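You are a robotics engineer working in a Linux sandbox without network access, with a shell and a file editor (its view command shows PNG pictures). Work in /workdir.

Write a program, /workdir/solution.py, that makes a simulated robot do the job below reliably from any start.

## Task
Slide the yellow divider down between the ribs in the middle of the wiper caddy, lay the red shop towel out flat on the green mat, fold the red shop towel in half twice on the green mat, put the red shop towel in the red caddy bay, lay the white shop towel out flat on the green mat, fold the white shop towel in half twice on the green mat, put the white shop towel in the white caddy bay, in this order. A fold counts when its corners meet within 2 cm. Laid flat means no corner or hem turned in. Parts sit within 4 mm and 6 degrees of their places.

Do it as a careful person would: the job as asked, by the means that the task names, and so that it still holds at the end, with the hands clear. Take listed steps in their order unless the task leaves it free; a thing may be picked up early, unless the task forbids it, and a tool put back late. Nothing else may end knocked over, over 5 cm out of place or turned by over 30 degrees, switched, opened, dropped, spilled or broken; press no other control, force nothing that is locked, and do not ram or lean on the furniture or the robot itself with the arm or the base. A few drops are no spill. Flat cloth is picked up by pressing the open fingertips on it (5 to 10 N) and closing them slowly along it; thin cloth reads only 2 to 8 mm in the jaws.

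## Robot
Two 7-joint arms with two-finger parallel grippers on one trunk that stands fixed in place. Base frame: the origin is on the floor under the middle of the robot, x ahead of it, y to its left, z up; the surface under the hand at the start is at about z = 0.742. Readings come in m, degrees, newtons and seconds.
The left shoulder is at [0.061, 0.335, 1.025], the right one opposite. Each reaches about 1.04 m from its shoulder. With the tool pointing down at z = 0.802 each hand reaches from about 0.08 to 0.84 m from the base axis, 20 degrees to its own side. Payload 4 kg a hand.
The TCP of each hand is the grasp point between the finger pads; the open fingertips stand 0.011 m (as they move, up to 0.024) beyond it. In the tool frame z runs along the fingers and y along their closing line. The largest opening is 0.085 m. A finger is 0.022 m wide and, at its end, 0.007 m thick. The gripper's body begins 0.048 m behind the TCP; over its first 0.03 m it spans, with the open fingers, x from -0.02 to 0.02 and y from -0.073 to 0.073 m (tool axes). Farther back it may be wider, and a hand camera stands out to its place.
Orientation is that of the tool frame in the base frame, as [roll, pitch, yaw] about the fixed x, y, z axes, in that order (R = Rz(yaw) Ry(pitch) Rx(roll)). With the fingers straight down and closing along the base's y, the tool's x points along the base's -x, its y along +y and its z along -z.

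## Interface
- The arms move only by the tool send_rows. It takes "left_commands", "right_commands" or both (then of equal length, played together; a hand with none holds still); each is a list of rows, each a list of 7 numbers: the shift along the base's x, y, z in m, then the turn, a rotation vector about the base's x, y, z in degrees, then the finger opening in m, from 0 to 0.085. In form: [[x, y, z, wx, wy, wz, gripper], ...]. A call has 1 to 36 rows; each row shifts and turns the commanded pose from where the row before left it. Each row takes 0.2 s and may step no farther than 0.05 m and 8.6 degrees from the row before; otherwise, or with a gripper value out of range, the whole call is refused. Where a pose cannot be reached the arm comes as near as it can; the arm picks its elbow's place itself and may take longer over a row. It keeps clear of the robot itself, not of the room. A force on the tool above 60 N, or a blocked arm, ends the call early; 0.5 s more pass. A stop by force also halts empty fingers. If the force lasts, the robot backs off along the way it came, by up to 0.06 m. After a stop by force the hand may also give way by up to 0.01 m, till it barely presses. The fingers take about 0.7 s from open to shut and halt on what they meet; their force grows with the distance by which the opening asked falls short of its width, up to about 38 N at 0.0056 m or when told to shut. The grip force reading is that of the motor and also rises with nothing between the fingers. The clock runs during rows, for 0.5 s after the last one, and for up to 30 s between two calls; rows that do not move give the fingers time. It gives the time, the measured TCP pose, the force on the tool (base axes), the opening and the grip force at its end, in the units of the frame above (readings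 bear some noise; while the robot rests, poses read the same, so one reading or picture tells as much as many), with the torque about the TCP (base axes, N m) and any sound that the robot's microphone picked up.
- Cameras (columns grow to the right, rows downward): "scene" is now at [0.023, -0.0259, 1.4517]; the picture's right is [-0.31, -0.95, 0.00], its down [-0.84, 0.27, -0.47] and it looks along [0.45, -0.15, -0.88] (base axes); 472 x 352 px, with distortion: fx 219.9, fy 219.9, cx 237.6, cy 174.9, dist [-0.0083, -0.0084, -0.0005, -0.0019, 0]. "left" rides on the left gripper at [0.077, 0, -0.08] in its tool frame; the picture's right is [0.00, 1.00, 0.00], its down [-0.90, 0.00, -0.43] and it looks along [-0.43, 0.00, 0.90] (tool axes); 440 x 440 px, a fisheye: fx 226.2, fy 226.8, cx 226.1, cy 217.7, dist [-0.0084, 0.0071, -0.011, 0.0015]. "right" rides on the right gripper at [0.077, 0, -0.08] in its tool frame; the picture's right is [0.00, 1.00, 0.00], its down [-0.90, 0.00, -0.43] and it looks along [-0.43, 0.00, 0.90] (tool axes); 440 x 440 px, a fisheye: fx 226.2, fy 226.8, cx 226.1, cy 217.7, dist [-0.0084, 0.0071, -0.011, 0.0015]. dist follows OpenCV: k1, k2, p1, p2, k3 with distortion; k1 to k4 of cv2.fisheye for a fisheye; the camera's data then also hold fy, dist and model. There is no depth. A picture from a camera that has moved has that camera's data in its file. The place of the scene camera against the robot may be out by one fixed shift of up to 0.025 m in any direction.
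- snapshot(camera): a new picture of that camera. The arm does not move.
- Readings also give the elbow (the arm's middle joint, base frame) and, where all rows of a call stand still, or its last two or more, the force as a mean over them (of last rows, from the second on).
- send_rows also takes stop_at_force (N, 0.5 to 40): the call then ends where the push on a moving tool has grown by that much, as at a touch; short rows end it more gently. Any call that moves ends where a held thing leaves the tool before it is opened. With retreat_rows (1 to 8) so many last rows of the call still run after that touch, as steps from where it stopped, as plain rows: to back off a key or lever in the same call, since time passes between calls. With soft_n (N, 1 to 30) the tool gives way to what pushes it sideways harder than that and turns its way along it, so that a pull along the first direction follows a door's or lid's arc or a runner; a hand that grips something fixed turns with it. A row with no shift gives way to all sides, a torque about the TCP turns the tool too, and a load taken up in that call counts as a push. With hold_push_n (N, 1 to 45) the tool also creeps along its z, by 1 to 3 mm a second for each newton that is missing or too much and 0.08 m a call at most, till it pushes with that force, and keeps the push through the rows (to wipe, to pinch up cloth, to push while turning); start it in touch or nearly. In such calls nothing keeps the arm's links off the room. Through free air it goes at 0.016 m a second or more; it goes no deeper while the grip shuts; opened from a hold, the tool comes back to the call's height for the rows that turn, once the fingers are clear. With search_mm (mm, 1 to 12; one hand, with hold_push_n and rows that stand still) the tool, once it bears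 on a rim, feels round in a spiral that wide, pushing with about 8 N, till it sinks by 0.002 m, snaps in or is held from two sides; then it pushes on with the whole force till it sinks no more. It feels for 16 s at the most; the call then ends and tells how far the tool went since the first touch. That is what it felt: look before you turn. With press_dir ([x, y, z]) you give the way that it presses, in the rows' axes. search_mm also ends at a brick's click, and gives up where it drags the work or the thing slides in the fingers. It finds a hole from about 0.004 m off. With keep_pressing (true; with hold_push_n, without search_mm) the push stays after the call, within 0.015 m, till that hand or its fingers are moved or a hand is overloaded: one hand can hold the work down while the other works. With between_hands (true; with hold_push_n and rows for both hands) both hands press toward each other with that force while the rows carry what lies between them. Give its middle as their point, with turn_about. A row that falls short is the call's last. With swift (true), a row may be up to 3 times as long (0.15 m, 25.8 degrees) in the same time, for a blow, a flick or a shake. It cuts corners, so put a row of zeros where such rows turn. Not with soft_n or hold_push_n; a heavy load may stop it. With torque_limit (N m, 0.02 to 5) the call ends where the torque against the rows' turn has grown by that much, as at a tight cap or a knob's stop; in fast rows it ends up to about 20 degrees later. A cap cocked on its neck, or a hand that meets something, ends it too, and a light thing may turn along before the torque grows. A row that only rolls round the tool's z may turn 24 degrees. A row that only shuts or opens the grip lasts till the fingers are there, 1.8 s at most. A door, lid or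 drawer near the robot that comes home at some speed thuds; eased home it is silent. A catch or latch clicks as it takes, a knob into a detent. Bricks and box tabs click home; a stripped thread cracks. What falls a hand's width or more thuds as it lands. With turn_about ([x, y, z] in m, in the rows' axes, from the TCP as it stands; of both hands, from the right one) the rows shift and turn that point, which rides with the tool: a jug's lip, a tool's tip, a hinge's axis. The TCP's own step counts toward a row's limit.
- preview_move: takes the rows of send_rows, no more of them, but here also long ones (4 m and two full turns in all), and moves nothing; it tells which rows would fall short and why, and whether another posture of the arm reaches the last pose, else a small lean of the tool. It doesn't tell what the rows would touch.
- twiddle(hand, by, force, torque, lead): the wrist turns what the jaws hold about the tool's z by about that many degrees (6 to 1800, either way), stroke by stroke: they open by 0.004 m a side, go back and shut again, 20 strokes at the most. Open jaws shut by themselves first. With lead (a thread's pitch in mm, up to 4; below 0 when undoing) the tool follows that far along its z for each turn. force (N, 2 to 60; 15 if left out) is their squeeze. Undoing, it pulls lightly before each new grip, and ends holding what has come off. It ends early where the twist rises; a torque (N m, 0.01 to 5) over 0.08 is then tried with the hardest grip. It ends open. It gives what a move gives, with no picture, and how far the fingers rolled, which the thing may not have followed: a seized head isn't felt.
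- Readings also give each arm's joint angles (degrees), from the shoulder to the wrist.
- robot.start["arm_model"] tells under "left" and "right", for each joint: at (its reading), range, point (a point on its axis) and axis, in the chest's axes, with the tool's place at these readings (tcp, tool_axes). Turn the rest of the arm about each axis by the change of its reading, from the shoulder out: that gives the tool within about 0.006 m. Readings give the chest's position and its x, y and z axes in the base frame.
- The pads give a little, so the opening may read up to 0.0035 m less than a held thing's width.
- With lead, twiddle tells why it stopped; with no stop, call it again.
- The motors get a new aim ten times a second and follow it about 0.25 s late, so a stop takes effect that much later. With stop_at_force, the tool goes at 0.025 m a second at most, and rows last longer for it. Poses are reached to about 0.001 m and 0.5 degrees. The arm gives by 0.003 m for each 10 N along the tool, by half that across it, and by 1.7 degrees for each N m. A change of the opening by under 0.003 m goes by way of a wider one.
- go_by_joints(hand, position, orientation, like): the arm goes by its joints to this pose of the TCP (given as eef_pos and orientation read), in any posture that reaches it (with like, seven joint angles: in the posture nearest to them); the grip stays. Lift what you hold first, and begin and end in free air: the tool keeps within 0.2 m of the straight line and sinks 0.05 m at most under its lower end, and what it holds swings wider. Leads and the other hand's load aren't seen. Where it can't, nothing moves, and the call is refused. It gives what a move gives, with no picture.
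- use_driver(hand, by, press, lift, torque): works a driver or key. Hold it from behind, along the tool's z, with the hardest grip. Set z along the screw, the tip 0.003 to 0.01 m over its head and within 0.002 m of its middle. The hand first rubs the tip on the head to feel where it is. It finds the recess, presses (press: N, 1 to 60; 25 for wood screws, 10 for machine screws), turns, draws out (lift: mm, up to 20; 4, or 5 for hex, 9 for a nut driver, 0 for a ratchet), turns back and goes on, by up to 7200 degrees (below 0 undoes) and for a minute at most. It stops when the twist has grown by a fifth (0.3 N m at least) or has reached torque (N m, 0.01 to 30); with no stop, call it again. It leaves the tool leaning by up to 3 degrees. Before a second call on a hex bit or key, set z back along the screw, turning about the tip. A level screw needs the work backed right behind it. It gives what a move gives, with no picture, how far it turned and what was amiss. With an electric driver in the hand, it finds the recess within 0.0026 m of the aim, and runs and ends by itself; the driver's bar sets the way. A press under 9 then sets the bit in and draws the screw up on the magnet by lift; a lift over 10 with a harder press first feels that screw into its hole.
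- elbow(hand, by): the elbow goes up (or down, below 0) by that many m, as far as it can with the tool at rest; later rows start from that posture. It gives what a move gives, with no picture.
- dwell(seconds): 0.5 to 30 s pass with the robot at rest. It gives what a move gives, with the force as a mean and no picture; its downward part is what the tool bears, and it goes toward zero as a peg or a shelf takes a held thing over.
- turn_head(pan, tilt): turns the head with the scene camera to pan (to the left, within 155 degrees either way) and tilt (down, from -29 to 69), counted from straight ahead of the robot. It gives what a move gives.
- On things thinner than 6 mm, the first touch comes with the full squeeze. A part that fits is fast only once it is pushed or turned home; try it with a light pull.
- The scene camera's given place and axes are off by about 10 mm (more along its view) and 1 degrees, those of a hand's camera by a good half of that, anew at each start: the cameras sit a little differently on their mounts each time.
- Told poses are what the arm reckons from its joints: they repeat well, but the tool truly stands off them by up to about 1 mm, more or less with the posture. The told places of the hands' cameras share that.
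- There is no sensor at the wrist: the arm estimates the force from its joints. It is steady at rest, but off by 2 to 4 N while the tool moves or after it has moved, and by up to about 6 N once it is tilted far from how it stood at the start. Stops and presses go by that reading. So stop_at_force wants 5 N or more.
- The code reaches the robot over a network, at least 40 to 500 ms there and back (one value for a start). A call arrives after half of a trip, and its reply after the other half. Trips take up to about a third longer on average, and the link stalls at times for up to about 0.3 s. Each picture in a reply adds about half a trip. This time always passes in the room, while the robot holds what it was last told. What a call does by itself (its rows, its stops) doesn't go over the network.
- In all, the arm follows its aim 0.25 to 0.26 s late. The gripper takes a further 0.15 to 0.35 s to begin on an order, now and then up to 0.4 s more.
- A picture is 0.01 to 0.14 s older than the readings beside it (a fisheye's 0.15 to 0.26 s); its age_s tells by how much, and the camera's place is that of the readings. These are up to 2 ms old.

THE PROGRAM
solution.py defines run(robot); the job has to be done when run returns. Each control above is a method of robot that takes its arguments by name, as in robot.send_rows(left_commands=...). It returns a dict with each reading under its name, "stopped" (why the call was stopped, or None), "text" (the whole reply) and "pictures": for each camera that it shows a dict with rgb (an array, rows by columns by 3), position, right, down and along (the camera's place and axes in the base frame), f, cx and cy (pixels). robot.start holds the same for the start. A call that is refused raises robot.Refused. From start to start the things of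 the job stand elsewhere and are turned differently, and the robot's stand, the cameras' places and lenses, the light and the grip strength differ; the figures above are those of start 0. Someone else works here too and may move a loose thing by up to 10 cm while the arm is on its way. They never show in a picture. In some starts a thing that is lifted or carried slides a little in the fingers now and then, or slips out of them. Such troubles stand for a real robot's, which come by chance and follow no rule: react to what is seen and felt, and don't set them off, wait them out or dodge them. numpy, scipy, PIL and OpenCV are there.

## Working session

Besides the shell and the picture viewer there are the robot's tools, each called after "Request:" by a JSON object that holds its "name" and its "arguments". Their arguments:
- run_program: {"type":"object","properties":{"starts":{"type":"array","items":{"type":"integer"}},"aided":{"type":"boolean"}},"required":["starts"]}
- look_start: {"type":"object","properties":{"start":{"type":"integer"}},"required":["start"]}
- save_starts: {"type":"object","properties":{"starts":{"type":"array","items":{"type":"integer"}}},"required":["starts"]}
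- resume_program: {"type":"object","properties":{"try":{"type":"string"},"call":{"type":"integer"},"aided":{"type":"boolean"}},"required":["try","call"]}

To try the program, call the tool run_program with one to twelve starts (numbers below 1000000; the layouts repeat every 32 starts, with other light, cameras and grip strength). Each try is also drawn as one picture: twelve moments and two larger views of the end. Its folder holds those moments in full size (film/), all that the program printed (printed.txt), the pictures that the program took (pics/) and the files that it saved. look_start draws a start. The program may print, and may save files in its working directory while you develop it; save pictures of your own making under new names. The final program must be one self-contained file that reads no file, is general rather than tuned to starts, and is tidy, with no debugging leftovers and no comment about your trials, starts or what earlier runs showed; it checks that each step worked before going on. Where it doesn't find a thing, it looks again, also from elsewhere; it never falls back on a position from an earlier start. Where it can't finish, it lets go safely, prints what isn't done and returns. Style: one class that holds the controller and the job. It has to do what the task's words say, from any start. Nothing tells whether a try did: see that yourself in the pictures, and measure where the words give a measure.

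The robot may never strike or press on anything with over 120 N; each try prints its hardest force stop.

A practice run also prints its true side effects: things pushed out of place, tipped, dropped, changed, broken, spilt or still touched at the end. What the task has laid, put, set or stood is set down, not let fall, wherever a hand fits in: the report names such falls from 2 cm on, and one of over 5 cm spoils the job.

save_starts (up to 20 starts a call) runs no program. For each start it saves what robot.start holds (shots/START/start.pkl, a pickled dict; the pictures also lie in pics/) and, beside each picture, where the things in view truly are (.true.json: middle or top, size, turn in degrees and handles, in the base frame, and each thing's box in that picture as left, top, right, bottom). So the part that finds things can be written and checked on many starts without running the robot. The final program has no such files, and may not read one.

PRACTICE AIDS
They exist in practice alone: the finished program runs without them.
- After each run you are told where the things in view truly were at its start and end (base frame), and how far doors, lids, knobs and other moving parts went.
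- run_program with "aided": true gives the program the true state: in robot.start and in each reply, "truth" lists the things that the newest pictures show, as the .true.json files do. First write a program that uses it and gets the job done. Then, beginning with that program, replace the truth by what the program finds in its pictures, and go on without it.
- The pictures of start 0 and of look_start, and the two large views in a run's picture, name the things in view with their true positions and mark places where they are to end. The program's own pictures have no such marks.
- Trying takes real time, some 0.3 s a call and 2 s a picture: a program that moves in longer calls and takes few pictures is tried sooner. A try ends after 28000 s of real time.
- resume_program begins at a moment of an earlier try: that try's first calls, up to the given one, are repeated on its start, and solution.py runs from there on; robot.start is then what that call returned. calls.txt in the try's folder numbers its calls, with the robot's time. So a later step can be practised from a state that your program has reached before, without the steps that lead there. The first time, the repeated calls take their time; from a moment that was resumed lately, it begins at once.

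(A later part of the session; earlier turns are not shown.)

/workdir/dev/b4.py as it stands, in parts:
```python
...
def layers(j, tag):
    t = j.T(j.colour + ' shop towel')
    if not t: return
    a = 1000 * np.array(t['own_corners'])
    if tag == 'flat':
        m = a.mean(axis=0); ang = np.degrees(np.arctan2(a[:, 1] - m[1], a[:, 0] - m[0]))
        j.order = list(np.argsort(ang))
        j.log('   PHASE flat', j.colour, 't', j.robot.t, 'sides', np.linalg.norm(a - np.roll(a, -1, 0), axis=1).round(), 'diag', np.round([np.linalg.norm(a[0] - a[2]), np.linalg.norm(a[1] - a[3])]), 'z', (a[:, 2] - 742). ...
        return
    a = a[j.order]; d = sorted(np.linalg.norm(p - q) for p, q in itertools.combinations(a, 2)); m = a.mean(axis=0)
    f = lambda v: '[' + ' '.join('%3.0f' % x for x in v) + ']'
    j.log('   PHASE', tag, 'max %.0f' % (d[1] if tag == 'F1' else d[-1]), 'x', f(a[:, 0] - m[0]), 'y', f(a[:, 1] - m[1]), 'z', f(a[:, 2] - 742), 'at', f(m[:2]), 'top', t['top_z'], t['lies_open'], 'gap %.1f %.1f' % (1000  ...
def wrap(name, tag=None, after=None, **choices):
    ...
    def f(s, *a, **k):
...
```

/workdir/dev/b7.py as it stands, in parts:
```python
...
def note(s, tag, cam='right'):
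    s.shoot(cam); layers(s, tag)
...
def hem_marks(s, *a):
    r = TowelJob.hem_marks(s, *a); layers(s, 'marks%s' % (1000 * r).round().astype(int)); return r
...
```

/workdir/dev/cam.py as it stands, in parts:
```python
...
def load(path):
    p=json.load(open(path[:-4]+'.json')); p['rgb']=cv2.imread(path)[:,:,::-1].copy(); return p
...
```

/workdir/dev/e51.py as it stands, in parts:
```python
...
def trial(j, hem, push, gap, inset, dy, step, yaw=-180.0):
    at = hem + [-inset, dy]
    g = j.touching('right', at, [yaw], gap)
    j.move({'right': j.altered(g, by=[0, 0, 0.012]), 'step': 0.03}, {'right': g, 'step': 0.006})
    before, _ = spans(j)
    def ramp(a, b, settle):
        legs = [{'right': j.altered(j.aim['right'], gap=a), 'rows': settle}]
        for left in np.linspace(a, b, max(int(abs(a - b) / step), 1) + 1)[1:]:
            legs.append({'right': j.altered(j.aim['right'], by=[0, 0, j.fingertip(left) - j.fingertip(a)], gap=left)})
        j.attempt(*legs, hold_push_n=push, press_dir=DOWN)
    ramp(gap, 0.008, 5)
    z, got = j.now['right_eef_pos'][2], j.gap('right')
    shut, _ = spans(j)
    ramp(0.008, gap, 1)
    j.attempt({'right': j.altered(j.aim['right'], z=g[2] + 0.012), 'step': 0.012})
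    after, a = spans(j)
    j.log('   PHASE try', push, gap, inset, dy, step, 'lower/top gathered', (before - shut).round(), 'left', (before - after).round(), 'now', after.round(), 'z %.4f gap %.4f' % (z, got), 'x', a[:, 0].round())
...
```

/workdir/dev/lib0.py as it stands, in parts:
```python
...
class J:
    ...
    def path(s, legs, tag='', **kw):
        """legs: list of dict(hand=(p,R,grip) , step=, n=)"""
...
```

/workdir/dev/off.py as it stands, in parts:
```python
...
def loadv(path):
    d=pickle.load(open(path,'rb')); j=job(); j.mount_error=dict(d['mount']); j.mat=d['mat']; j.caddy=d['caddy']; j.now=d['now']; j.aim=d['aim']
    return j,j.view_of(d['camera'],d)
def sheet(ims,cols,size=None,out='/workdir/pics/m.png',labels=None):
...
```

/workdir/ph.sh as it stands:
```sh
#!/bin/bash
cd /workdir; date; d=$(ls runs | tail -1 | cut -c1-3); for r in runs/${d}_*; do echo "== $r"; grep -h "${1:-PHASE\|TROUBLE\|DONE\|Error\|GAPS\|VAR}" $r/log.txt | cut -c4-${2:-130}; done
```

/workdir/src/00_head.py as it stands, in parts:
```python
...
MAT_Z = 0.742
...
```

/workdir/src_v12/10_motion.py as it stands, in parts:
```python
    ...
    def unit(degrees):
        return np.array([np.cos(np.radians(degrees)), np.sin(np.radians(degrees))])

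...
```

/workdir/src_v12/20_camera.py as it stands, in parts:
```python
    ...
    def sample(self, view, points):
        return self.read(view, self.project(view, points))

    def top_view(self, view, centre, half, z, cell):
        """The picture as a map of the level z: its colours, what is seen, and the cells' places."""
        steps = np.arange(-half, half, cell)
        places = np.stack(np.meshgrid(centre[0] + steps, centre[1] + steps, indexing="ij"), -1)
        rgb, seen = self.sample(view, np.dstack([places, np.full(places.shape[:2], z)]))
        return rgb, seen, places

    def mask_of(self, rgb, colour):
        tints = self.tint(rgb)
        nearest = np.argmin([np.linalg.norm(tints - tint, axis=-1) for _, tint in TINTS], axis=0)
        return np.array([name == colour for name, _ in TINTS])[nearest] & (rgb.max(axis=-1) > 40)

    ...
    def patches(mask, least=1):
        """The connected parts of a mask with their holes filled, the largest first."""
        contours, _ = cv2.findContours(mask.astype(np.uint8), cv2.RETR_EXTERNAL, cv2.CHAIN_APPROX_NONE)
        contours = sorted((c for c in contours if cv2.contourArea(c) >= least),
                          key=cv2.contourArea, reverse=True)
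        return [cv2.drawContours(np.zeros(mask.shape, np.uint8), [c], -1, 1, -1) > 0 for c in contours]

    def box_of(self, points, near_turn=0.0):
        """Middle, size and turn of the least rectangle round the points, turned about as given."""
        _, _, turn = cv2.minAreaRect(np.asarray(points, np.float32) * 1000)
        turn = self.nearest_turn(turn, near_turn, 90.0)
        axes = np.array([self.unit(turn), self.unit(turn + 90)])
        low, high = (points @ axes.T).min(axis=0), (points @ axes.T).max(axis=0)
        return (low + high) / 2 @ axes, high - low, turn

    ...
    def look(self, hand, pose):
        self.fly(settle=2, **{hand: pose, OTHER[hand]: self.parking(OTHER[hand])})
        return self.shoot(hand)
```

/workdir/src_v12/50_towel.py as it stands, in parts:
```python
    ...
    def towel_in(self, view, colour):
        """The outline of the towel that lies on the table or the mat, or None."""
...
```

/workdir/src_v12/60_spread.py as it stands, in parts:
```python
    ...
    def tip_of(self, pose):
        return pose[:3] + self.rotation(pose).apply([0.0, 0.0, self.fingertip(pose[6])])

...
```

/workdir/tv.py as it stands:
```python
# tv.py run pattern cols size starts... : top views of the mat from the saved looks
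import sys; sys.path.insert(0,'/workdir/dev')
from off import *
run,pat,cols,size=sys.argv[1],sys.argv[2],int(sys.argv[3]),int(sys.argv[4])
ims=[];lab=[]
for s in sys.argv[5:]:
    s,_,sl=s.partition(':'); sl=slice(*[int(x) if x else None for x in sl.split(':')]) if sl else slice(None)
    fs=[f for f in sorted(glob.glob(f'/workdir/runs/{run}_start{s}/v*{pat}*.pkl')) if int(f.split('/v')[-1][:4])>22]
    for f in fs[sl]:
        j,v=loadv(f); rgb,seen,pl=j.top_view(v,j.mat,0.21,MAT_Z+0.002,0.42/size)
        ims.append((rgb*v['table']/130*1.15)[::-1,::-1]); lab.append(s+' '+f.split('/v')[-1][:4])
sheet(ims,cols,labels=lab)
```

```bash
cd /workdir && cat dev/off.py dev/tv.py; ls runs/086_start2/ | tail -30; ./ph.sh 'PHASE marks\|PHASE pinched\|PHASE F\|VAR' 150 | head -120
```

```text
"""Offline access to the job class."""
import glob, pickle, sys, numpy as np, cv2
np.set_printoptions(precision=4, suppress=True, linewidth=200)
ns={}
exec(compile(''.join(open(f).read() for f in sorted(glob.glob('/workdir/src/[0-8]*.py'))),'src','exec'),ns)
globals().update({k:v for k,v in ns.items() if not k.startswith('__')})
class R: pass
def job(start=0):
    r=R(); r.start=pickle.load(open(f'/workdir/shots/{start}/start.pkl','rb')); return TowelJob(r)
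def loadv(path):
    d=pickle.load(open(path,'rb')); j=job(); j.mount_error=dict(d['mount']); j.mat=d['mat']; j.caddy=d['caddy']; j.now=d['now']; j.aim=d['aim']
    return j,j.view_of(d['camera'],d)
def sheet(ims,cols,size=None,out='/workdir/pics/m.png',labels=None):
    ims=[np.clip(i,0,255).astype(np.uint8) for i in ims]
    if size: ims=[cv2.resize(i,(size,int(size*i.shape[0]/i.shape[1])),interpolation=cv2.INTER_AREA if i.shape[1]>size else cv2.INTER_CUBIC) for i in ims]
    h=max(i.shape[0] for i in ims); w=max(i.shape[1] for i in ims)
    W=np.zeros((h*((len(ims)+cols-1)//cols),w*cols,3),np.uint8)
    for k,i in enumerate(ims):
        i=np.ascontiguousarray(i)
        if labels: cv2.putText(i,str(labels[k]),(2,12),0,0.42,(255,255,0),1,cv2.LINE_AA)
        W[h*(k//cols):h*(k//cols)+i.shape[0],w*(k%cols):w*(k%cols)+i.shape[1]]=i
    cv2.imwrite(out,W[:,:,::-1])
# tv.py files... : top views with the true corners
import sys; sys.path.insert(0,'/workdir/dev')
from off import *
def tv(f, half=0.17, size=480, colour=None):
    j,v=loadv(f)
    best=None
    for c in ([colour] if colour else ('red','white')):
        t=v['truth'].get(c+' shop towel')
        if t:
            a=np.array(t['own_corners']); d=np.linalg.norm(a.mean(axis=0)[:2]-v['position'][:2])
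            if best is None or d<best[0]: best=(d,c,a)
    _,c,a=best
    o=j.towel_in(v,c); m=o.mean(axis=0) if o is not None else a.mean(axis=0)[:2]
    cell=2*half/size
    rgb,seen,pl=j.top_view(v,m,half,MAT_Z+0.003,cell)
    im=np.ascontiguousarray(np.clip(rgb[::-1,::-1]*(1.3 if c=='red' else 0.9),0,255).astype(np.uint8))
    def px(p): return (int(round(size-1-(p[1]-m[1]+half)/cell)),int(round(size-1-(p[0]-m[0]+half)/cell)))
    for p in a: cv2.circle(im,px(p),2,(0,0,255),-1)
    if o is not None:
        for p in j.corners_of(o): cv2.circle(im,px(p),4,(255,255,0),1)
    return im,j,o,a
if __name__=='__main__':
    ims=[]
    for f in sys.argv[2:]:
        im,j,o,a=tv(f,float(sys.argv[1])); ims.append(im); print(f,(1000*j.corners_of(o)).round().tolist(),(1000*a).round().tolist())
    sheet(ims,min(3,len(ims)))
film.png
log.txt
pics
printed.txt
solution.py
v0004_left_look.pkl
v0006_left_look.pkl
v0008_left_look.pkl
v0010_left_look.pkl
v0012_right_look.pkl
v0014_right_look.pkl
v0016_right_look.pkl
v0018_right_look.pkl
v0020_right_look.pkl
v0022_left_look.pkl
v0024_left_still_there.pkl
v0033_right_look.pkl
v0035_left_still_there.pkl
v0046_right_look.pkl
v0048_left_still_there.pkl
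v0059_right_look.pkl
v0061_left_still_there.pkl
v0072_right_look.pkl
v0074_left_still_there.pkl
v0078_right_hem_marks.pkl
v0080_right_hem_marks.pkl
v0082_right_hem_marks.pkl
v0086_right_note.pkl
v0088_right_note.pkl
v0095_right_look.pkl
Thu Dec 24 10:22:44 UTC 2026
== runs/086_start0
VAR {'DRAWN_IN': 0.01, 'HEM_PUSH': 6.0, 'HEM_GAP': 0.06, 'STOW_ASIDE': 0.012}
PHASE F1 max 36 x [ 17 -14  -4   0] y [-140 -158 138 159] z [  1   6   2   1] at [617 -111] top 0.755 0.54 gap 85.1 85.1
PHASE marks[137 153   9] max 307 x [ 26 -11  -8  -6] y [-141 -151 135 156] z [  1   5   2   1] at [597 -109] top 0.765 0.49 gap 1.8 59.8
PHASE marks[131 157  16] max 306 x [ 27 -10 -10  -8] y [-139 -151 134 155] z [  1   5   3   1] at [593 -106] top 0.77 0.49 gap 1.8 59.8
PHASE marks[130 148  21] max 305 x [ 28  -8 -10 -10] y [-138 -150 134 154] z [  1   5   3   1] at [588 -106] top 0.77 0.49 gap 1.8 59.8
PHASE pinched max 258 x [ 27   0 -12 -15] y [-106 -126 100 132] z [  1   8   2   1] at [609 -96] top 0.776 0.46 gap 1.8 2.8
PHASE F2 max 68 x [ 24 -11  -3 -10] y [-14 -30   4  38] z [  1   1   3   1] at [614   4] top 0.763 0.31 gap 84.7 84.7
== runs/086_start1
VAR {'DRAWN_IN': 0.018, 'HEM_PUSH': 6.0, 'HEM_GAP': 0.06, 'STOW_ASIDE': 0.012}
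PHASE F1 max 7 x [ -6  -5   5   7] y [-149 -150 146 152] z [  1   2   4   1] at [610 -66] top 0.757 0.5 gap 85.1 85.1
PHASE marks[144 141  20] max 301 x [  6  -5  -3   1] y [-147 -147 139 154] z [  1   2   3   1] at [587 -68] top 0.762 0.45 gap 1.7 60.4
PHASE marks[141 130  29] max 297 x [  8  -4  -6   2] y [-144 -145 137 152] z [  1   2   4   1] at [586 -67] top 0.763 0.47 gap 1.7 60.4
PHASE marks[139 117  32] max 294 x [  9  -1  -7  -1] y [-142 -144 136 150] z [  1   2   4   1] at [583 -66] top 0.763 0.47 gap 1.7 60.4
PHASE pinched max 248 x [  8  -0  -6  -2] y [-116 -120 110 128] z [  1   2   3   1] at [598 -60] top 0.776 0.41 gap 1.7 2.6
PHASE F2 max 57 x [  8   7  -9  -5] y [-17 -25  10  31] z [  3   2   2   1] at [604  11] top 0.767 0.3 gap 84.8 85.1
== runs/086_start14
VAR {'DRAWN_IN': 0.018, 'HEM_PUSH': 10.0, 'HEM_GAP': 0.07, 'STOW_ASIDE': 0.012}
PHASE F1 max 8 x [  5  -2  -2  -0] y [-149 -147 145 152] z [  1   2   3   1] at [610  -2] top 0.759 0.5 gap 85.3 85.3
PHASE marks[134 151  15] max 296 x [  8  -2  -6  -1] y [-147 -139 136 149] z [  1   2   4   1] at [589  -1] top 0.769 0.46 gap 2.5 70.5
PHASE marks[130 143  23] max 286 x [  8  -2  -6   0] y [-142 -134 130 144] z [  1   2   3   1] at [588  -2] top 0.775 0.45 gap 2.5 70.5
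PHASE marks[127 137  26] max 280 x [  8  -2  -6   0] y [-138 -130 128 142] z [  1   2   3   1] at [586  -2] top 0.781 0.45 gap 2.5 70.5
PHASE pinched max 209 x [  9  -4  -7   3] y [-102 -97  92 107] z [  1   2   3   1] at [609   0] top 0.782 0.4 gap 2.5 9.2
PHASE F2 max 28 x [  3  -4  -5   5] y [ -4 -13   3  13] z [  1   1   5   1] at [614  -2] top 0.765 0.27 gap 85.3 84.8
== runs/086_start15
VAR {'DRAWN_IN': 0.01, 'HEM_PUSH': 6.0, 'HEM_GAP': 0.052, 'STOW_ASIDE': 0.012}
PHASE F1 max 12 x [  4   2  -2  -4] y [-146 -150 142 153] z [  1   1   4   1] at [614 -111] top 0.758 0.51 gap 85.3 85.3
PHASE marks[139 152  17] max 297 x [  6  -1  -2  -3] y [-146 -146 140 152] z [  1   2   4   1] at [594 -110] top 0.764 0.46 gap 2.0 52.4
PHASE marks[135 126  26] max 293 x [ 10   2  -6  -6] y [-144 -144 138 150] z [  1   2   4   1] at [588 -108] top 0.769 0.47 gap 2.0 52.4
PHASE pinched max 246 x [  7   2  -4  -5] y [-117 -119 110 127] z [  1   2   4   1] at [607 -104] top 0.774 0.42 gap 2.0 2.8
PHASE F2 max 66 x [-13 -14  14  13] y [-22 -26  16  34] z [  1   1   4   1] at [581   8] top 0.775 0.29 gap 85.3 85.3
== runs/086_start18
VAR {'DRAWN_IN': 0.018, 'HEM_PUSH': 6.0, 'HEM_GAP': 0.052, 'STOW_ASIDE': 0.028}
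PHASE F1 max 9 x [  3  -4   1   1] y [-150 -150 146 154] z [  1   2   5   1] at [613 -160] top 0.757 0.51 gap 84.8 85.1
PHASE marks[142 148  14] max 300 x [  3 -10   2   6] y [-148 -142 140 152] z [  1   2   5   1] at [600 -160] top 0.763 0.48 gap 1.6 52.4
PHASE marks[139 148  20] max 295 x [  3 -10   0   6] y [-146 -140 137 149] z [  1   2   5   1] at [597 -158] top 0.767 0.47 gap 1.6 52.4
PHASE marks[137 147  24] max 290 x [  4  -9  -1   6] y [-144 -138 134 146] z [  1   2   6   1] at [595 -158] top 0.77 0.48 gap 1.6 52.4
PHASE marks[135 145  27] max 287 x [  4  -9  -2   6] y [-142 -136 132 145] z [  1   2   6   1] at [593 -157] top 0.773 0.47 gap 1.6 52.4
PHASE marks[134 138  31] max 283 x [  5  -9  -2   6] y [-140 -134 131 143] z [  1   2   6   1] at [590 -157] top 0.775 0.47 gap 1.6 52.4
PHASE pinched max 251 x [ -2  -4  -0   7] y [-126 -109 109 125] z [  1   2   5   1] at [605 -159] top 0.772 0.44 gap 1.6 9.2
PHASE F2 max 263 x [-161  93  83 -14] y [ 31 -37 -21  27] z [  4   2   5  -1] at [528  -3] top 0.781 0.42 gap 85.1 84.8
== runs/086_start2
VAR {'DRAWN_IN': 0.01, 'HEM_PUSH': 10.0, 'HEM_GAP': 0.06, 'STOW_ASIDE': 0.012}
PHASE F1 max 36 x [ 18 -13  -2  -2] y [-138 -157 134 162] z [  1   4   2   1] at [615 -37] top 0.756 0.53 gap 85.1 85.1
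PHASE marks[139 151   5] max 305 x [ 22 -16  -2  -4] y [-140 -148 130 158] z [  1   3   2   1] at [598 -34] top 0.767 0.48 gap 2.3 60.5
PHASE marks[133 146  12] max 294 x [ 22 -16  -2  -4] y [-134 -142 125 152] z [  1   3   2   1] at [598 -35] top 0.773 0.47 gap 2.3 60.5
PHASE marks[130 143  16] max 288 x [ 20 -16  -2  -2] y [-130 -140 122 148] z [  1   2   2   1] at [596 -36] top 0.774 0.47 gap 2.3 60.5
PHASE pinched max 249 x [ 13 -12  -1   0] y [-109 -118  95 131] z [  1   4   2   1] at [615 -37] top 0.773 0.44 gap 2.3 10.1
PHASE F2 max 117 x [-28  28  46 -44] y [ 28 -24 -40  36] z [  1   1   1   1] at [574  32] top 0.768 0.32 gap 85.1 85.1
== runs/086_start21
VAR {'DRAWN_IN': 0.01, 'HEM_PUSH': 10.0, 'HEM_GAP': 0.052, 'STOW_ASIDE': 0.028}
PHASE F1 max 14 x [  6  -2  -0  -3] y [-147 -151 142 155] z [  1   2   6   1] at [613 -67] top 0.758 0.51 gap 85.2 85.2
PHASE marks[143 132  23] max 287 x [  4  -6   3  -1] y [-140 -140 134 147] z [  1   2   6   1] at [590 -73] top 0.771 0.43 gap 2.4 52.4
PHASE marks[138 124  27] max 276 x [  2  -8   4   1] y [-134 -135 127 141] z [  1   2   6   1] at [589 -74] top 0.776 0.42 gap 2.4 52.4
PHASE pinched max 224 x [  1  -6   2   2] y [-105 -107  95 117] z [  1   2   6   1] at [611 -76] top 0.774 0.38 gap 2.4 3.2
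PHASE F2 max 16 x [  0  -4  -2   4] y [  3  -9   1   5] z [  1   1   7   2] at [602   6] top 0.774 0.24 gap 85.2 84.8
== runs/086_start23
VAR {'DRAWN_IN': 0.018, 'HEM_PUSH': 10.0, 'HEM_GAP': 0.052, 'STOW_ASIDE': 0.028}
PHASE F1 max 9 x [  4   0  -4  -1] y [-148 -149 145 153] z [  1   3   4   1] at [615 -162] top 0.757 0.52 gap 85.3 85.3
PHASE marks[140 110  22] max 301 x [ 16  10 -14 -10] y [-148 -147 143 152] z [  1   2   4   1] at [584 -159] top 0.765 0.47 gap 2.0 52.4
PHASE marks[137 100  28] max 297 x [ 15   9 -15 -10] y [-146 -145 141 150] z [  1   3   5   1] at [579 -158] top 0.77 0.48 gap 2.0 52.4
PHASE marks[129 100  32] max 297 x [ 16  10 -15 -10] y [-146 -145 141 150] z [  1   3   5   1] at [574 -157] top 0.77 0.47 gap 2.0 52.4
PHASE pinched max 265 x [ 16  12 -16 -12] y [-128 -128 122 134] z [  1   2   4   1] at [590 -154] top 0.771 0.45 gap 2.0 10.8
PHASE F2 max 163 x [-87  67  52 -32] y [ 15 -39 -17  40] z [ -1   1   2  -1] at [525   7] top 0.772 0.35 gap 85.3 85.3
== runs/086_start3
VAR {'DRAWN_IN': 0.018, 'HEM_PUSH': 10.0, 'HEM_GAP': 0.06, 'STOW_ASIDE': 0.028}
PHASE F1 max 6 x [  1   0  -4   2] y [-152 -148 150 150] z [  1   2   3   1] at [616 -30] top 0.758 0.51 gap 85.3 85.3
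PHASE marks[144 144  10] max 301 x [  9   5 -11  -2] y [-150 -146 146 150] z [  1   2   4   1] at [594 -30] top 0.765 0.46 gap 1.6 60.4
PHASE marks[141 111  18] max 301 x [ 14  10 -16  -7] y [-150 -146 145 150] z [  1   2   4   1] at [587 -27] top 0.769 0.47 gap 1.6 60.4
PHASE pinched max 261 x [ 12  10 -14  -7] y [-130 -124 123 130] z [  1   2   3   1] at [605 -25] top 0.772 0.44 gap 1.6 9.6
PHASE F2 max 175 x [-82  92  24 -34] y [-13 -27  16  25] z [  1   6   1   1] at [530  20] top 0.78 0.33 gap 85.3 85.3
== runs/086_start6
VAR {'DRAWN_IN': 0.01, 'HEM_PUSH': 6.0, 'HEM_GAP': 0.07, 'STOW_ASIDE': 0.028}
PHASE F1 max 17 x [  4  -2  -3   2] y [-146 -152 140 156] z [  1   1   2   1] at [615  -8] top 0.757 0.52 gap 85.0 85.0
PHASE marks[142 116  20] max 301 x [ 15   2 -10  -6] y [-145 -147 138 154] z [  1   1   2   1] at [585  -4] top 0.765 0.45 gap 2.0 70.6
PHASE marks[126 107  31] max 298 x [ 11  -3  -6  -1] y [-143 -145 136 153] z [  1   1   2   1] at [578  -6] top 0.771 0.46 gap 2.0 70.6
PHASE pinched max 240 x [  8  -2  -8   1] y [-112 -118 108 122] z [  1   1   2   1] at [603  -6] top 0.776 0.41 gap 2.0 10.9
PHASE F2 max 162 x [-89  55  72 -39] y [-14 -18 -28  60] z [  1   8   1   1] at [536  20] top 0.773 0.34 gap 85.0 85.0
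== runs/086_start7
VAR {'DRAWN_IN': 0.018, 'HEM_PUSH': 6.0, 'HEM_GAP': 0.07, 'STOW_ASIDE': 0.028}
PHASE F1 max 7 x [  6   2  -4  -2] y [-149 -150 147 152] z [  1   6   5   1] at [616 -59] top 0.758 0.51 gap 85.1 85.1
PHASE marks[139 140  12] max 296 x [  6   3  -8  -2] y [-146 -146 144 150] z [  1   6   5   1] at [592 -60] top 0.76 0.46 gap 2.7 70.3
PHASE marks[134 126  19] max 287 x [  7   3  -8  -2] y [-142 -142 140 144] z [  1   6   5   1] at [589 -60] top 0.766 0.46 gap 2.3 70.3
PHASE pinched max 211 x [  0  -0  -4   4] y [-105 -105 104 106] z [  1   3   5   1] at [618 -62] top 0.774 0.4 gap 2.3 3.0
PHASE marks[100 100  31] max 47 x [ -0  -2  -8  10] y [-10 -24  22  14] z [  1   1   1   1] at [618 -70] top 0.793 0.15 gap 4.9 70.3
PHASE marks[100 100  34] max 48 x [ -2  -2  -6  10] y [ -9 -28  20  18] z [  1   1   1   1] at [613 -69] top 0.796 0.15 gap 4.9 70.3
PHASE marks[100 100  35] max 51 x [ -1  -1  -7  10] y [ -9 -31  20  19] z [  1   1   1   1] at [608 -67] top 0.796 0.15 gap 4.9 70.3
PHASE marks[100 100  35] max 53 x [ -2  -1  -7   9] y [ -9 -32  21  19] z [  1   1   1   1] at [604 -66] top 0.796 0.15 gap 4.9 70.3
PHASE marks[100 100  35] max 53 x [ -1  -1  -7  10] y [ -8 -32  21  20] z [  1   1   1   1] at [599 -65] top 0.796 0.16 gap 4.9 70.3
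PHASE pinched max 16 x [ -3   2  -6   7] y [  2  -8   4   2] z [  0   3   1  10] at [596 -62] top 0.795 0.12 gap 4.9 4.2
PHASE F2 max 74 x [  8 -32   6  19] y [-21  40 -11  -9] z [  1  13   6   9] at [574 -94] top 0.785 0.18 gap 85.1 85.1
== runs/086_start9
VAR {'DRAWN_IN': 0.01, 'HEM_PUSH': 10.0, 'HEM_GAP': 0.07, 'STOW_ASIDE': 0.012}
PHASE F1 max 5 x [  0   1  -3   1] y [-150 -149 148 150] z [  1   1   2   1] at [618 -33] top 0.758 0.51 gap 85.2 84.8
PHASE marks[144 149   7] max 299 x [ -1  -1  -4   5] y [-149 -147 146 150] z [  1   2   2   1] at [604 -33] top 0.766 0.49 gap 1.6 70.1
PHASE marks[140 148  16] max 293 x [ -1  -1  -3   6] y [-146 -143 143 147] z [  1   2   2   1] at [601 -32] top 0.772 0.48 gap 1.6 70.1
PHASE marks[137 147  22] max 288 x [ -1  -1  -3   6] y [-144 -142 140 144] z [  1   2   2   1] at [599 -32] top 0.772 0.48 gap 1.6 70.1
PHASE marks[135 146  30] max 285 x [ -0  -0  -4   4] y [-142 -140 139 143] z [  1   2   2   1] at [598 -31] top 0.773 0.47 gap 1.6 70.1
PHASE pinched max 219 x [ -2  -0  -4   6] y [-111 -103 105 108] z [  1   1   2   1] at [620 -30] top 0.779 0.42 gap 1.6 10.0
PHASE F2 max 239 x [-134  93  97 -57] y [ 31 -35 -30  35] z [  1   1   2   1] at [534  21] top 0.77 0.4 gap 85.2 85.2
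```

```bash
cd /workdir && cat > dev/hm.py <<'E'
import sys; sys.path.insert(0,'/workdir/dev')
from off import *
ims=[];lab=[]
for d in sorted(glob.glob('runs/086_*')):
    fs=sorted(glob.glob(d+'/v*hem_marks.pkl'))
    if d.endswith('start7'): fs=fs[:2]
    j,v=loadv(fs[-1])
    a=np.array(v['truth']['red shop towel']['own_corners']); m=a.mean(axis=0)[:2]
    half=0.18; cell=0.001
    rgb,seen,pl=j.top_view(v,m,half,MAT_Z+0.002,cell)
    rgb=rgb*np.where(seen,1,0.5)[...,None]
    im=np.ascontiguousarray(np.clip(rgb[::-1,::-1]*1.2,0,255).astype(np.uint8)); size=im.shape[0]
    def px(p): return (int(round(size-1-(p[1]-m[1]+half)/cell)),int(round(size-1-(p[0]-m[0]+half)/cell)))
    for p in a: cv2.circle(im,px(p),2,(0,0,255),-1)
    ims.append(im[130:330]); lab.append(d[9:])
sheet(ims,4,labels=lab)
E
python3 dev/hm.py
```

```text
(no output)
```

View /workdir/pics/m.png

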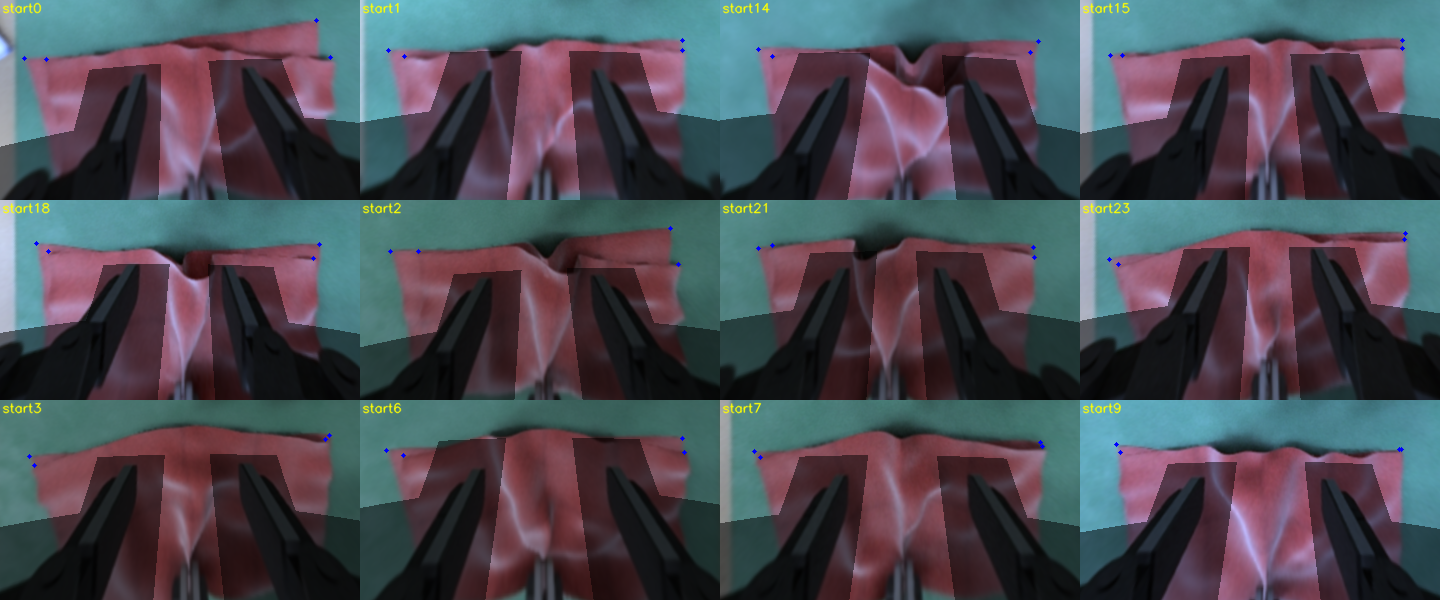

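```bash
cd /workdir && cat > dev/hm2.py <<'E'
import sys; sys.path.insert(0,'/workdir/dev')
from off import *
def hem_middle(self, view, colour, hem, lying):
    sideways, deep = np.meshgrid(np.arange(-0.18, 0.18, 0.001), np.arange(-0.03, 0.06, 0.001))
    places = hem + sideways[..., None] * self.unit(lying + 90) + deep[..., None] * self.unit(lying)
    rgb, _ = self.sample(view, np.dstack([places, np.full(deep.shape, MAT_Z + 0.002)]))
    cloth = self.patches(self.mask_of(rgb, colour))
    cloth=np.any([c for c in cloth if c.sum()>500],axis=0)
    corners = [places[cloth][np.argmax((side * sideways - 0.6 * deep)[cloth])] for side in (1, -1)]
    return np.array(corners)
for d in sorted(glob.glob('runs/086_*')):
    fs=sorted(glob.glob(d+'/v*hem_marks.pkl'))
    if d.endswith('start7'): fs=fs[:2]
    j,v=loadv(fs[-1])
    a=np.array(v['truth']['red shop towel']['own_corners']); 
    tip=j.tip_of(j.aim['right']); lying=j.aim['right'][3]+360
    c=hem_middle(j,v,'red',tip[:2]-0.01*j.unit(lying),lying)
    s=j.unit(lying+90)
    tm=a[:,:2].mean(axis=0)
    ys=np.sort((a[:,:2]-tip[:2])@s)
    n=int(fs[-1].split('/')[-1][1:5])
    f2=[f for f in sorted(glob.glob(d+'/v*note.pkl')) if int(f.split('/')[-1][1:5])>n][0]
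    j2,v2=loadv(f2); a2=np.array(v2['truth']['red shop towel']['own_corners']); tip2=np.array(v2['now']['right_eef_pos'])
    dist=np.linalg.norm(a2[:,:2]-tip2[:2],axis=1)[np.argsort((a2[:,:2]-tip2[:2])@s)]
    print(d[9:].ljust(8),'est mid %.1f true mid %.1f union %.1f'%(1000*(c.mean(axis=0)-tip[:2])@s,1000*(tm-tip[:2])@s,500*(ys[0]+ys[-1])),'pinch at %.1f'%(1000*(tip2[:2]-tip[:2])@s),'off %.1f'%(1000*(tip2[:2]-tm)@s),'after off %.1f'%(1000*(tip2[:2]-a2[:,:2].mean(axis=0))@s),(1000*dist).round(),'gap %.1f'%(1000*v2['now']['right_finger_gap']), 'left off %.1f'%(1000*(j.tip_of(j.aim['left'])[:2]-tm)@s))
E
python3 dev/hm2.py
```

```text
start0   est mid -14.5 true mid -7.9 union -10.5 pinch at -0.7 off 7.3 after off 15.0 [149. 117. 104. 112.] gap 2.8 left off 6.8
start1   est mid -8.0 true mid -4.8 union -8.3 pinch at 8.1 off 12.9 after off 19.9 [149. 131. 103. 104.] gap 2.6 left off 4.4
start14  est mid -8.5 true mid -7.3 union -8.9 pinch at 3.4 off 10.8 after off 12.6 [125. 108.  90. 100.] gap 9.2 left off 6.6
start15  est mid -12.0 true mid -9.1 union -12.0 pinch at 9.0 off 18.0 after off 21.5 [150. 133. 101. 101.] gap 2.8 left off 7.7
start18  est mid -4.0 true mid -3.9 union -5.5 pinch at 2.7 off 6.6 after off 4.6 [135. 117. 108. 125.] gap 9.2 left off 6.0
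start2   est mid -9.5 true mid -2.2 union -7.0 pinch at -2.6 off -0.3 after off -2.6 [133.  98. 118. 121.] gap 10.1 left off 0.7
start21  est mid 3.5 true mid 7.1 union 3.9 pinch at 2.3 off -4.8 after off -6.5 [115.  94. 116. 116.] gap 3.2 left off -7.1
start23  est mid -10.0 true mid -9.6 union -11.5 pinch at -1.3 off 8.3 after off 11.7 [146. 134. 120. 121.] gap 10.8 left off 9.2
start3   est mid -5.5 true mid -7.7 union -8.0 pinch at 14.6 off 22.4 after off 24.3 [155. 148. 102. 109.] gap 9.6 left off 7.2
start6   est mid -5.5 true mid -2.4 union -6.2 pinch at -3.3 off -0.9 after off -0.8 [125. 109. 118. 121.] gap 10.9 left off 2.6
start7   est mid -6.0 true mid -4.9 union -5.9 pinch at 5.4 off 10.3 after off 7.8 [119. 115. 102. 102.] gap 3.0 left off 3.1
start9   est mid -5.5 true mid -6.7 union -7.2 pinch at -2.5 off 4.2 after off 5.1 [122. 116. 106. 113.] gap 10.0 left off 6.4
```

```bash
cd /workdir && cat > dev/hm3.py <<'E'
import sys; sys.path.insert(0,'/workdir/dev')
from off import *
ims=[];lab=[]
for d in sorted(glob.glob('runs/086_*')):
    fs=sorted(glob.glob(d+'/v*hem_marks.pkl'))
    n=int(fs[0].split('/')[-1][1:5])
    f=[f for f in sorted(glob.glob(d+'/v*look.pkl')) if int(f.split('/')[-1][1:5])<n][-1]
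    j,v=loadv(f); o=j.towel_in(v,'red')
    a=np.array(v['truth']['red shop towel']['own_corners']); tm=a[:,:2].mean(axis=0)
    middle,size,lying=j.box_of(o,180.0); s=j.unit(lying+90); u=j.unit(lying)
    def ends(depth):
        p=o[np.abs((o-middle)@u-depth)<0.006]; y=(p-middle)@s; return y.min(),y.max()
    j1,v1=loadv(fs[0]); 
    ys=np.sort((a[:,:2]-middle)@s)
    print(d[9:].ljust(8),'lying %.1f'%lying,(1000*size).round(),'true',(1000*ys).round(),'mean %.1f'%(1000*ys.mean()),' ends',[(np.array(ends(x))*1000).round().tolist() for x in (-0.055,0,0.055)],'left tip %.1f'%(1000*(j1.tip_of(j1.aim['left'])[:2]-middle)@s), 'right tip %.1f'%(1000*(j1.tip_of(j1.aim['right'])[:2]-middle)@s),'mean after %.1f'%(1000*(np.array(v1['truth']['red shop towel']['own_corners'])[:,:2].mean(axis=0)-middle)@s))
    half=0.18; cell=0.001
    rgb,seen,pl=j.top_view(v,middle,half,MAT_Z+0.002,cell)
    im=np.ascontiguousarray(np.clip(rgb[::-1,::-1]*1.2,0,255).astype(np.uint8)); size=im.shape[0]; m=middle
    def px(p): return (int(round(size-1-(p[1]-m[1]+half)/cell)),int(round(size-1-(p[0]-m[0]+half)/cell)))
    for p in a: cv2.circle(im,px(p),2,(0,0,255),-1)
    ims.append(im[80:280]); lab.append(d[9:])
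sheet(ims,4,labels=lab)
E
python3 dev/hm3.py
```

```text
start0   lying 183.6 [164. 315.] true [-159. -139.  140.  156.] mean -0.4  ends [[-156.0, 155.0], [-152.0, 154.0], [-153.0, 153.0]] left tip -1.2 right tip -0.0 mean after -3.7
start1   lying 179.7 [154. 309.] true [-156. -150.  146.  147.] mean -3.3  ends [[-154.0, 148.0], [-150.0, 145.0], [-150.0, 154.0]] left tip 1.5 right tip 1.9 mean after -1.1
start14  lying 179.1 [150. 312.] true [-159. -152.  140.  142.] mean -7.4  ends [[-156.0, 143.0], [-150.0, 153.0], [-146.0, 156.0]] left tip -0.8 right tip 0.0 mean after -7.6
start15  lying 180.7 [156. 312.] true [-157. -146.  142.  146.] mean -3.6  ends [[-156.0, 148.0], [-150.0, 151.0], [-147.0, 155.0]] left tip 0.0 right tip 1.4 mean after -5.6
start18  lying 179.0 [153. 307.] true [-156. -148.  147.  147.] mean -2.2  ends [[-153.0, 148.0], [-148.0, 148.0], [-145.0, 153.0]] left tip 0.0 right tip -1.5 mean after -3.0
start2   lying 181.7 [163. 317.] true [-161. -133.  140.  158.] mean 1.1  ends [[-157.0, 157.0], [-152.0, 158.0], [-149.0, 156.0]] left tip 0.0 right tip 1.6 mean after -1.6
start21  lying 179.8 [153. 309.] true [-155. -142.  147.  151.] mean 0.0  ends [[-155.0, 149.0], [-149.0, 150.0], [-146.0, 155.0]] left tip 0.0 right tip -0.0 mean after 5.6
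start23  lying 180.4 [154. 311.] true [-157. -149.  144.  145.] mean -4.5  ends [[-155.0, 147.0], [-149.0, 150.0], [-147.0, 155.0]] left tip -0.4 right tip -0.0 mean after -7.5
start3   lying 180.1 [157. 304.] true [-155. -154.  144.  147.] mean -4.4  ends [[-152.0, 148.0], [-148.0, 148.0], [-147.0, 152.0]] left tip -0.5 right tip -0.0 mean after -4.5
start6   lying 180.4 [154. 310.] true [-157. -141.  145.  151.] mean -0.4  ends [[-154.0, 152.0], [-150.0, 152.0], [-147.0, 155.0]] left tip 0.1 right tip 0.0 mean after -4.1
start7   lying 180.0 [152. 311.] true [-157. -152.  144.  145.] mean -5.4  ends [[-156.0, 146.0], [-149.0, 150.0], [-147.0, 156.0]] left tip -0.0 right tip 0.0 mean after -4.9
start9   lying 179.6 [157. 305.] true [-155. -153.  144.  145.] mean -4.6  ends [[-153.0, 147.0], [-148.0, 149.0], [-148.0, 153.0]] left tip -0.4 right tip 0.0 mean after -4.8
```

View /workdir/pics/m.png

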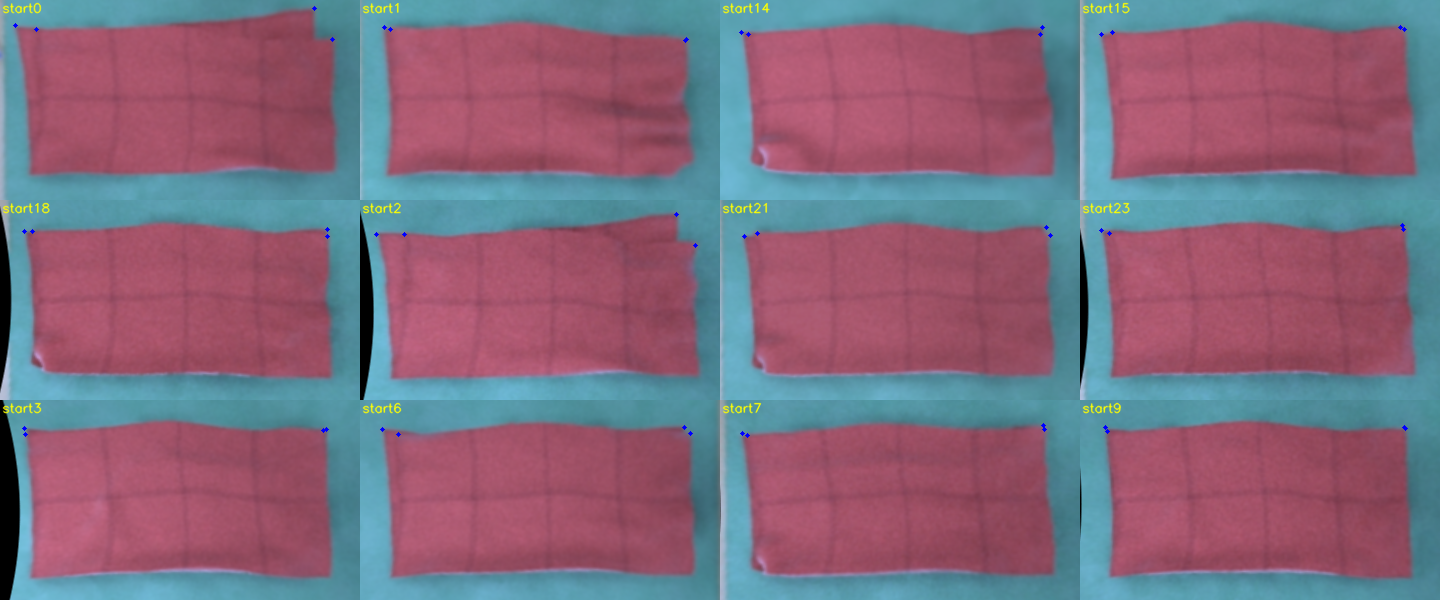

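```bash
cd /workdir && grep -n "fold_again" runs/086_start7/log.txt | cut -c1-420 | head -14; grep -h "halve<fold_again" runs/086_start21/log.txt | cut -c1-300; python3 - <<'E'
import pickle,glob
for f in sorted(glob.glob('/workdir/runs/086_start7/v*note.pkl'))[:1]+sorted(glob.glob('/workdir/runs/086_start21/v*note.pkl'))[:2]:
    d=pickle.load(open(f,'rb')); print(f, {k:v for k,v in d['now'].items() if 'elbow' in k or 'joint' in k or 'pos' in k or 'orient' in k})
E
```

```text
99:   DO fold_again t 232.6
102:[80] t=241.5 set_on<fold_again | l6 [0.4914, -0.0629, 0.7689] F=[1.9, 2.0, 1.3] gap=43.7 g=0.0 j7=102
103:[81] t=251.1 squeeze<fold_again | l12 [0.493, -0.0644, 0.769] F=[1.2, 1.2, 9.6] gap=6.8 g=5.2 j7=101
110:[86] t=258.3 fold_again<f | r5 [0.587, -0.0698, 0.763] F=[0.8, 0.4, -0.6] gap=69.9 g=0.0 j7=-13
111:[87] t=264.7 squeeze<fold_again | r17 [0.5888, -0.0691, 0.7684] F=[1.3, -0.4, 5.6] gap=3.4 g=8.5 j7=-14
117:   TROUBLE in fold_again the cloth could not be carried there
127:   DO fold_again t 295.0
130:[102] t=303.6 set_on<fold_again | l6 [0.5126, -0.053, 0.77] F=[0.2, 0.6, 1.8] gap=43.3 g=0.0 j7=104
131:[103] t=308.8 squeeze<fold_again | l12 [0.5133, -0.0558, 0.7721] F=[0.4, -0.1, 10.0] gap=5.7 g=18.0 j7=103
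147:[114] t=322.4 fold_again<f | r6 [0.593, -0.0589, 0.7617] F=[0.8, 0.0, 0.8] gap=70.3 g=0.1 j7=-22
148:[115] t=333.9 squeeze<fold_again | r18 [0.5949, -0.0566, 0.7684] F=[1.0, 1.9, 6.1] gap=6.5 g=4.5 j7=-22
159:[124] t=355.2 halve<fold_again | l2 [0.477, -0.1498, 0.8811] F=[0.5, 1.0, -3.0] gap=20.9 g=0.0 j7=118 | r2 [0.5921, -0.1498, 0.8794] F=[2.0, 0.6, -1.6] gap=21.3 g=0.1 j7=9
[90] t=249.5 halve<fold_again | l2 [0.4802, -0.1497, 0.8806] F=[1.9, -1.3, -2.0] gap=21.2 g=0.1 j7=119 | r2 [0.5879, -0.1504, 0.8791] F=[0.6, 2.2, -0.8] gap=20.8 g=0.0 j7=13
/workdir/runs/086_start7/v0090_right_note.pkl {'left_eef_pos': [0.4827, -0.0626, 0.7766], 'left_orientation': [-179.7, 18.2, -179.8], 'left_joint angles': [46.1, 47.3, -6.4, 92.9, 35.6, 32.8, 100.8], 'left_elbow': [0.2778, 0.1109, 1.31], 'right_eef_pos': [0.5871, -0.0698, 0.769], 'right_orientation': [179.7, 6.1, -0.1], 'right_joint angles': [32.8, 58.2, 17.1, 66.2, -18.5, 63.9, -13.8], 'right_elbow': [0.364, -0.1398, 1.2451], "right joints allow a turn about the tool's z of": [50.0, -230.0], 'chest position': [0.0001, -0.0, 1.0249]}
/workdir/runs/086_start21/v0084_right_note.pkl {'left_eef_pos': [0.4789, -0.0652, 0.7762], 'left_orientation': [-179.9, 18.1, 180.0], 'left_joint angles': [46.4, 47.4, -6.9, 92.8, 36.1, 33.3, 100.2], 'left_elbow': [0.2771, 0.11, 1.31], 'right_eef_pos': [0.5807, -0.0694, 0.7696], 'right_orientation': [-179.8, 6.6, -0.4], 'right_joint angles': [31.0, 57.3, 13.1, 67.3, -15.6, 63.0, -15.7], 'right_elbow': [0.3671, -0.1519, 1.2511], "right joints allow a turn about the tool's z of": [70.0, -230.0], 'chest position': [-0.0, -0.0, 1.0247]}
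/workdir/runs/086_start21/v0086_right_note.pkl {'left_eef_pos': [0.4789, 0.128, 0.9272], 'left_orientation': [-180.0, 18.4, -180.0], 'left_joint angles': [19.9, 20.2, -15.8, 110.2, 26.0, 37.7, 127.0], 'left_elbow': [0.1969, 0.2859, 1.42], 'right_eef_pos': [0.585, 0.1248, 0.9256], 'right_orientation': [-175.4, 1.3, -0.1], 'right_joint angles': [41.5, 61.4, 12.6, 27.3, -15.5, 90.2, -35.9], 'right_elbow': [0.341, -0.089, 1.2248], "left joints allow a turn about the tool's z of": [80.0, -360.0], "right joints allow a turn about the tool's z of": [140.0, -220.0], 'chest position': [-0.0, -0.0, 1.0247]}
```

```bash
cd /workdir && sed -n 111,120p runs/086_start7/log.txt | cut -c1-900; grep -h "carry<halve" runs/086_start21/log.txt | cut -c1-300; cat dev/ed.py; cat dev/state.py | head -30
```

```text
[87] t=264.7 squeeze<fold_again | r17 [0.5888, -0.0691, 0.7684] F=[1.3, -0.4, 5.6] gap=3.4 g=8.5 j7=-14
[88] t=266.0 let_go<take_hold | r2 [0.5871, -0.0698, 0.7687] F=[0.3, 0.8, -1.6] gap=3.4 g=8.3 j7=-14
[89] t=267.9 take_hold<squeeze | r2 [0.5871, -0.0698, 0.769] F=[-0.1, 0.9, -2.4] gap=3.0 g=26.7 j7=-14
[90] shoot right note
   PHASE pinched max 211 x [  0  -0  -4   4] y [-105 -105 104 106] z [  1   3   5   1] at [618 -62] top 0.774 0.4 gap 2.3 3.0
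[91] t=271.8 carry<carry | l21 [0.4793, -0.0663, 0.9043] F=[3.1, 1.2, 1.3] gap=2.3 g=26.8 j7=109 | r21 [0.5903, -0.0664, 0.9119] F=[-3.3, 0.8, -3.6] gap=3.0 g=27.3 j7=-17 !! left hand out of reach, approached as far as the arm can: row 10 (row 10: the arm would meet the other arm; short by 0.011 m and 0.0 degrees)
   TROUBLE in fold_again the cloth could not be carried there
[92] t=273.9 give_up_cloth<run | l5 [0.5118, -0.0711, 0.7894] F=[4.2, -0.4, 1.6] gap=2.3 g=27.1 j7=105 | r5 [0.6239, -0.0714, 0.7882] F=[-2.4, -0.8, -1.7] gap=3.0 g=26.3 j7=-15
[93] t=276.2 let_go<give_up_cloth | l3 [0.5107, -0.0717, 0.7885] F=[-0.6, 0.4, 0.0] gap=45.2 g=0.2 j7=105 | r3 [0.624, -0.0711, 0.7887] F=[2.0, -0.7, -0.5] gap=45.2 g=0.0 j7=-15
[94] t=277.7 fly<look | l20 [0.5105, -0.071, 0.8673] F=[0.7, 0.3, -0.7] gap=45.2 g=0.1 j7=111 | r20 [0.6237, -0.0713, 0.8716] F=[1.8, 1.1, -2.6] gap=45.2 g=0.1 j7=-16 !! left hand out of reach, approached as far as the arm can: row 2 (row 2: the arm would meet the other arm; short by 0.004 m and 0.0 degrees)
def sub(path, old, new):
    path='/workdir/src/'+path if not path.startswith('/') else path
    s=open(path).read(); assert s.count(old)==1, (path, old, s.count(old)); open(path,'w').write(s.replace(old,new))
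def cut(path, start, end, new):
    path='/workdir/src/'+path if not path.startswith('/') else path
    s=open(path).read(); a=s.index(start); b=s.index(end,a) if end else len(s); open(path,'w').write(s[:a]+new+s[b:])


def resumed(robot):
    j = Dev(robot); j.resume()
    j.mat, j.caddy = np.array([0.48137, -0.08934, 0.26825]), np.array([0.5198, -0.42376, 0.2878])
    j.mount_error = {'left': np.array([0.0018, 0.00039, -0.00903, 0.00513, 0.00766, 0.00911]), 'right': np.array([0.00362, -0.00266, -0.00306, 0.00247, 0.0065, -0.00264])}
    return j
```

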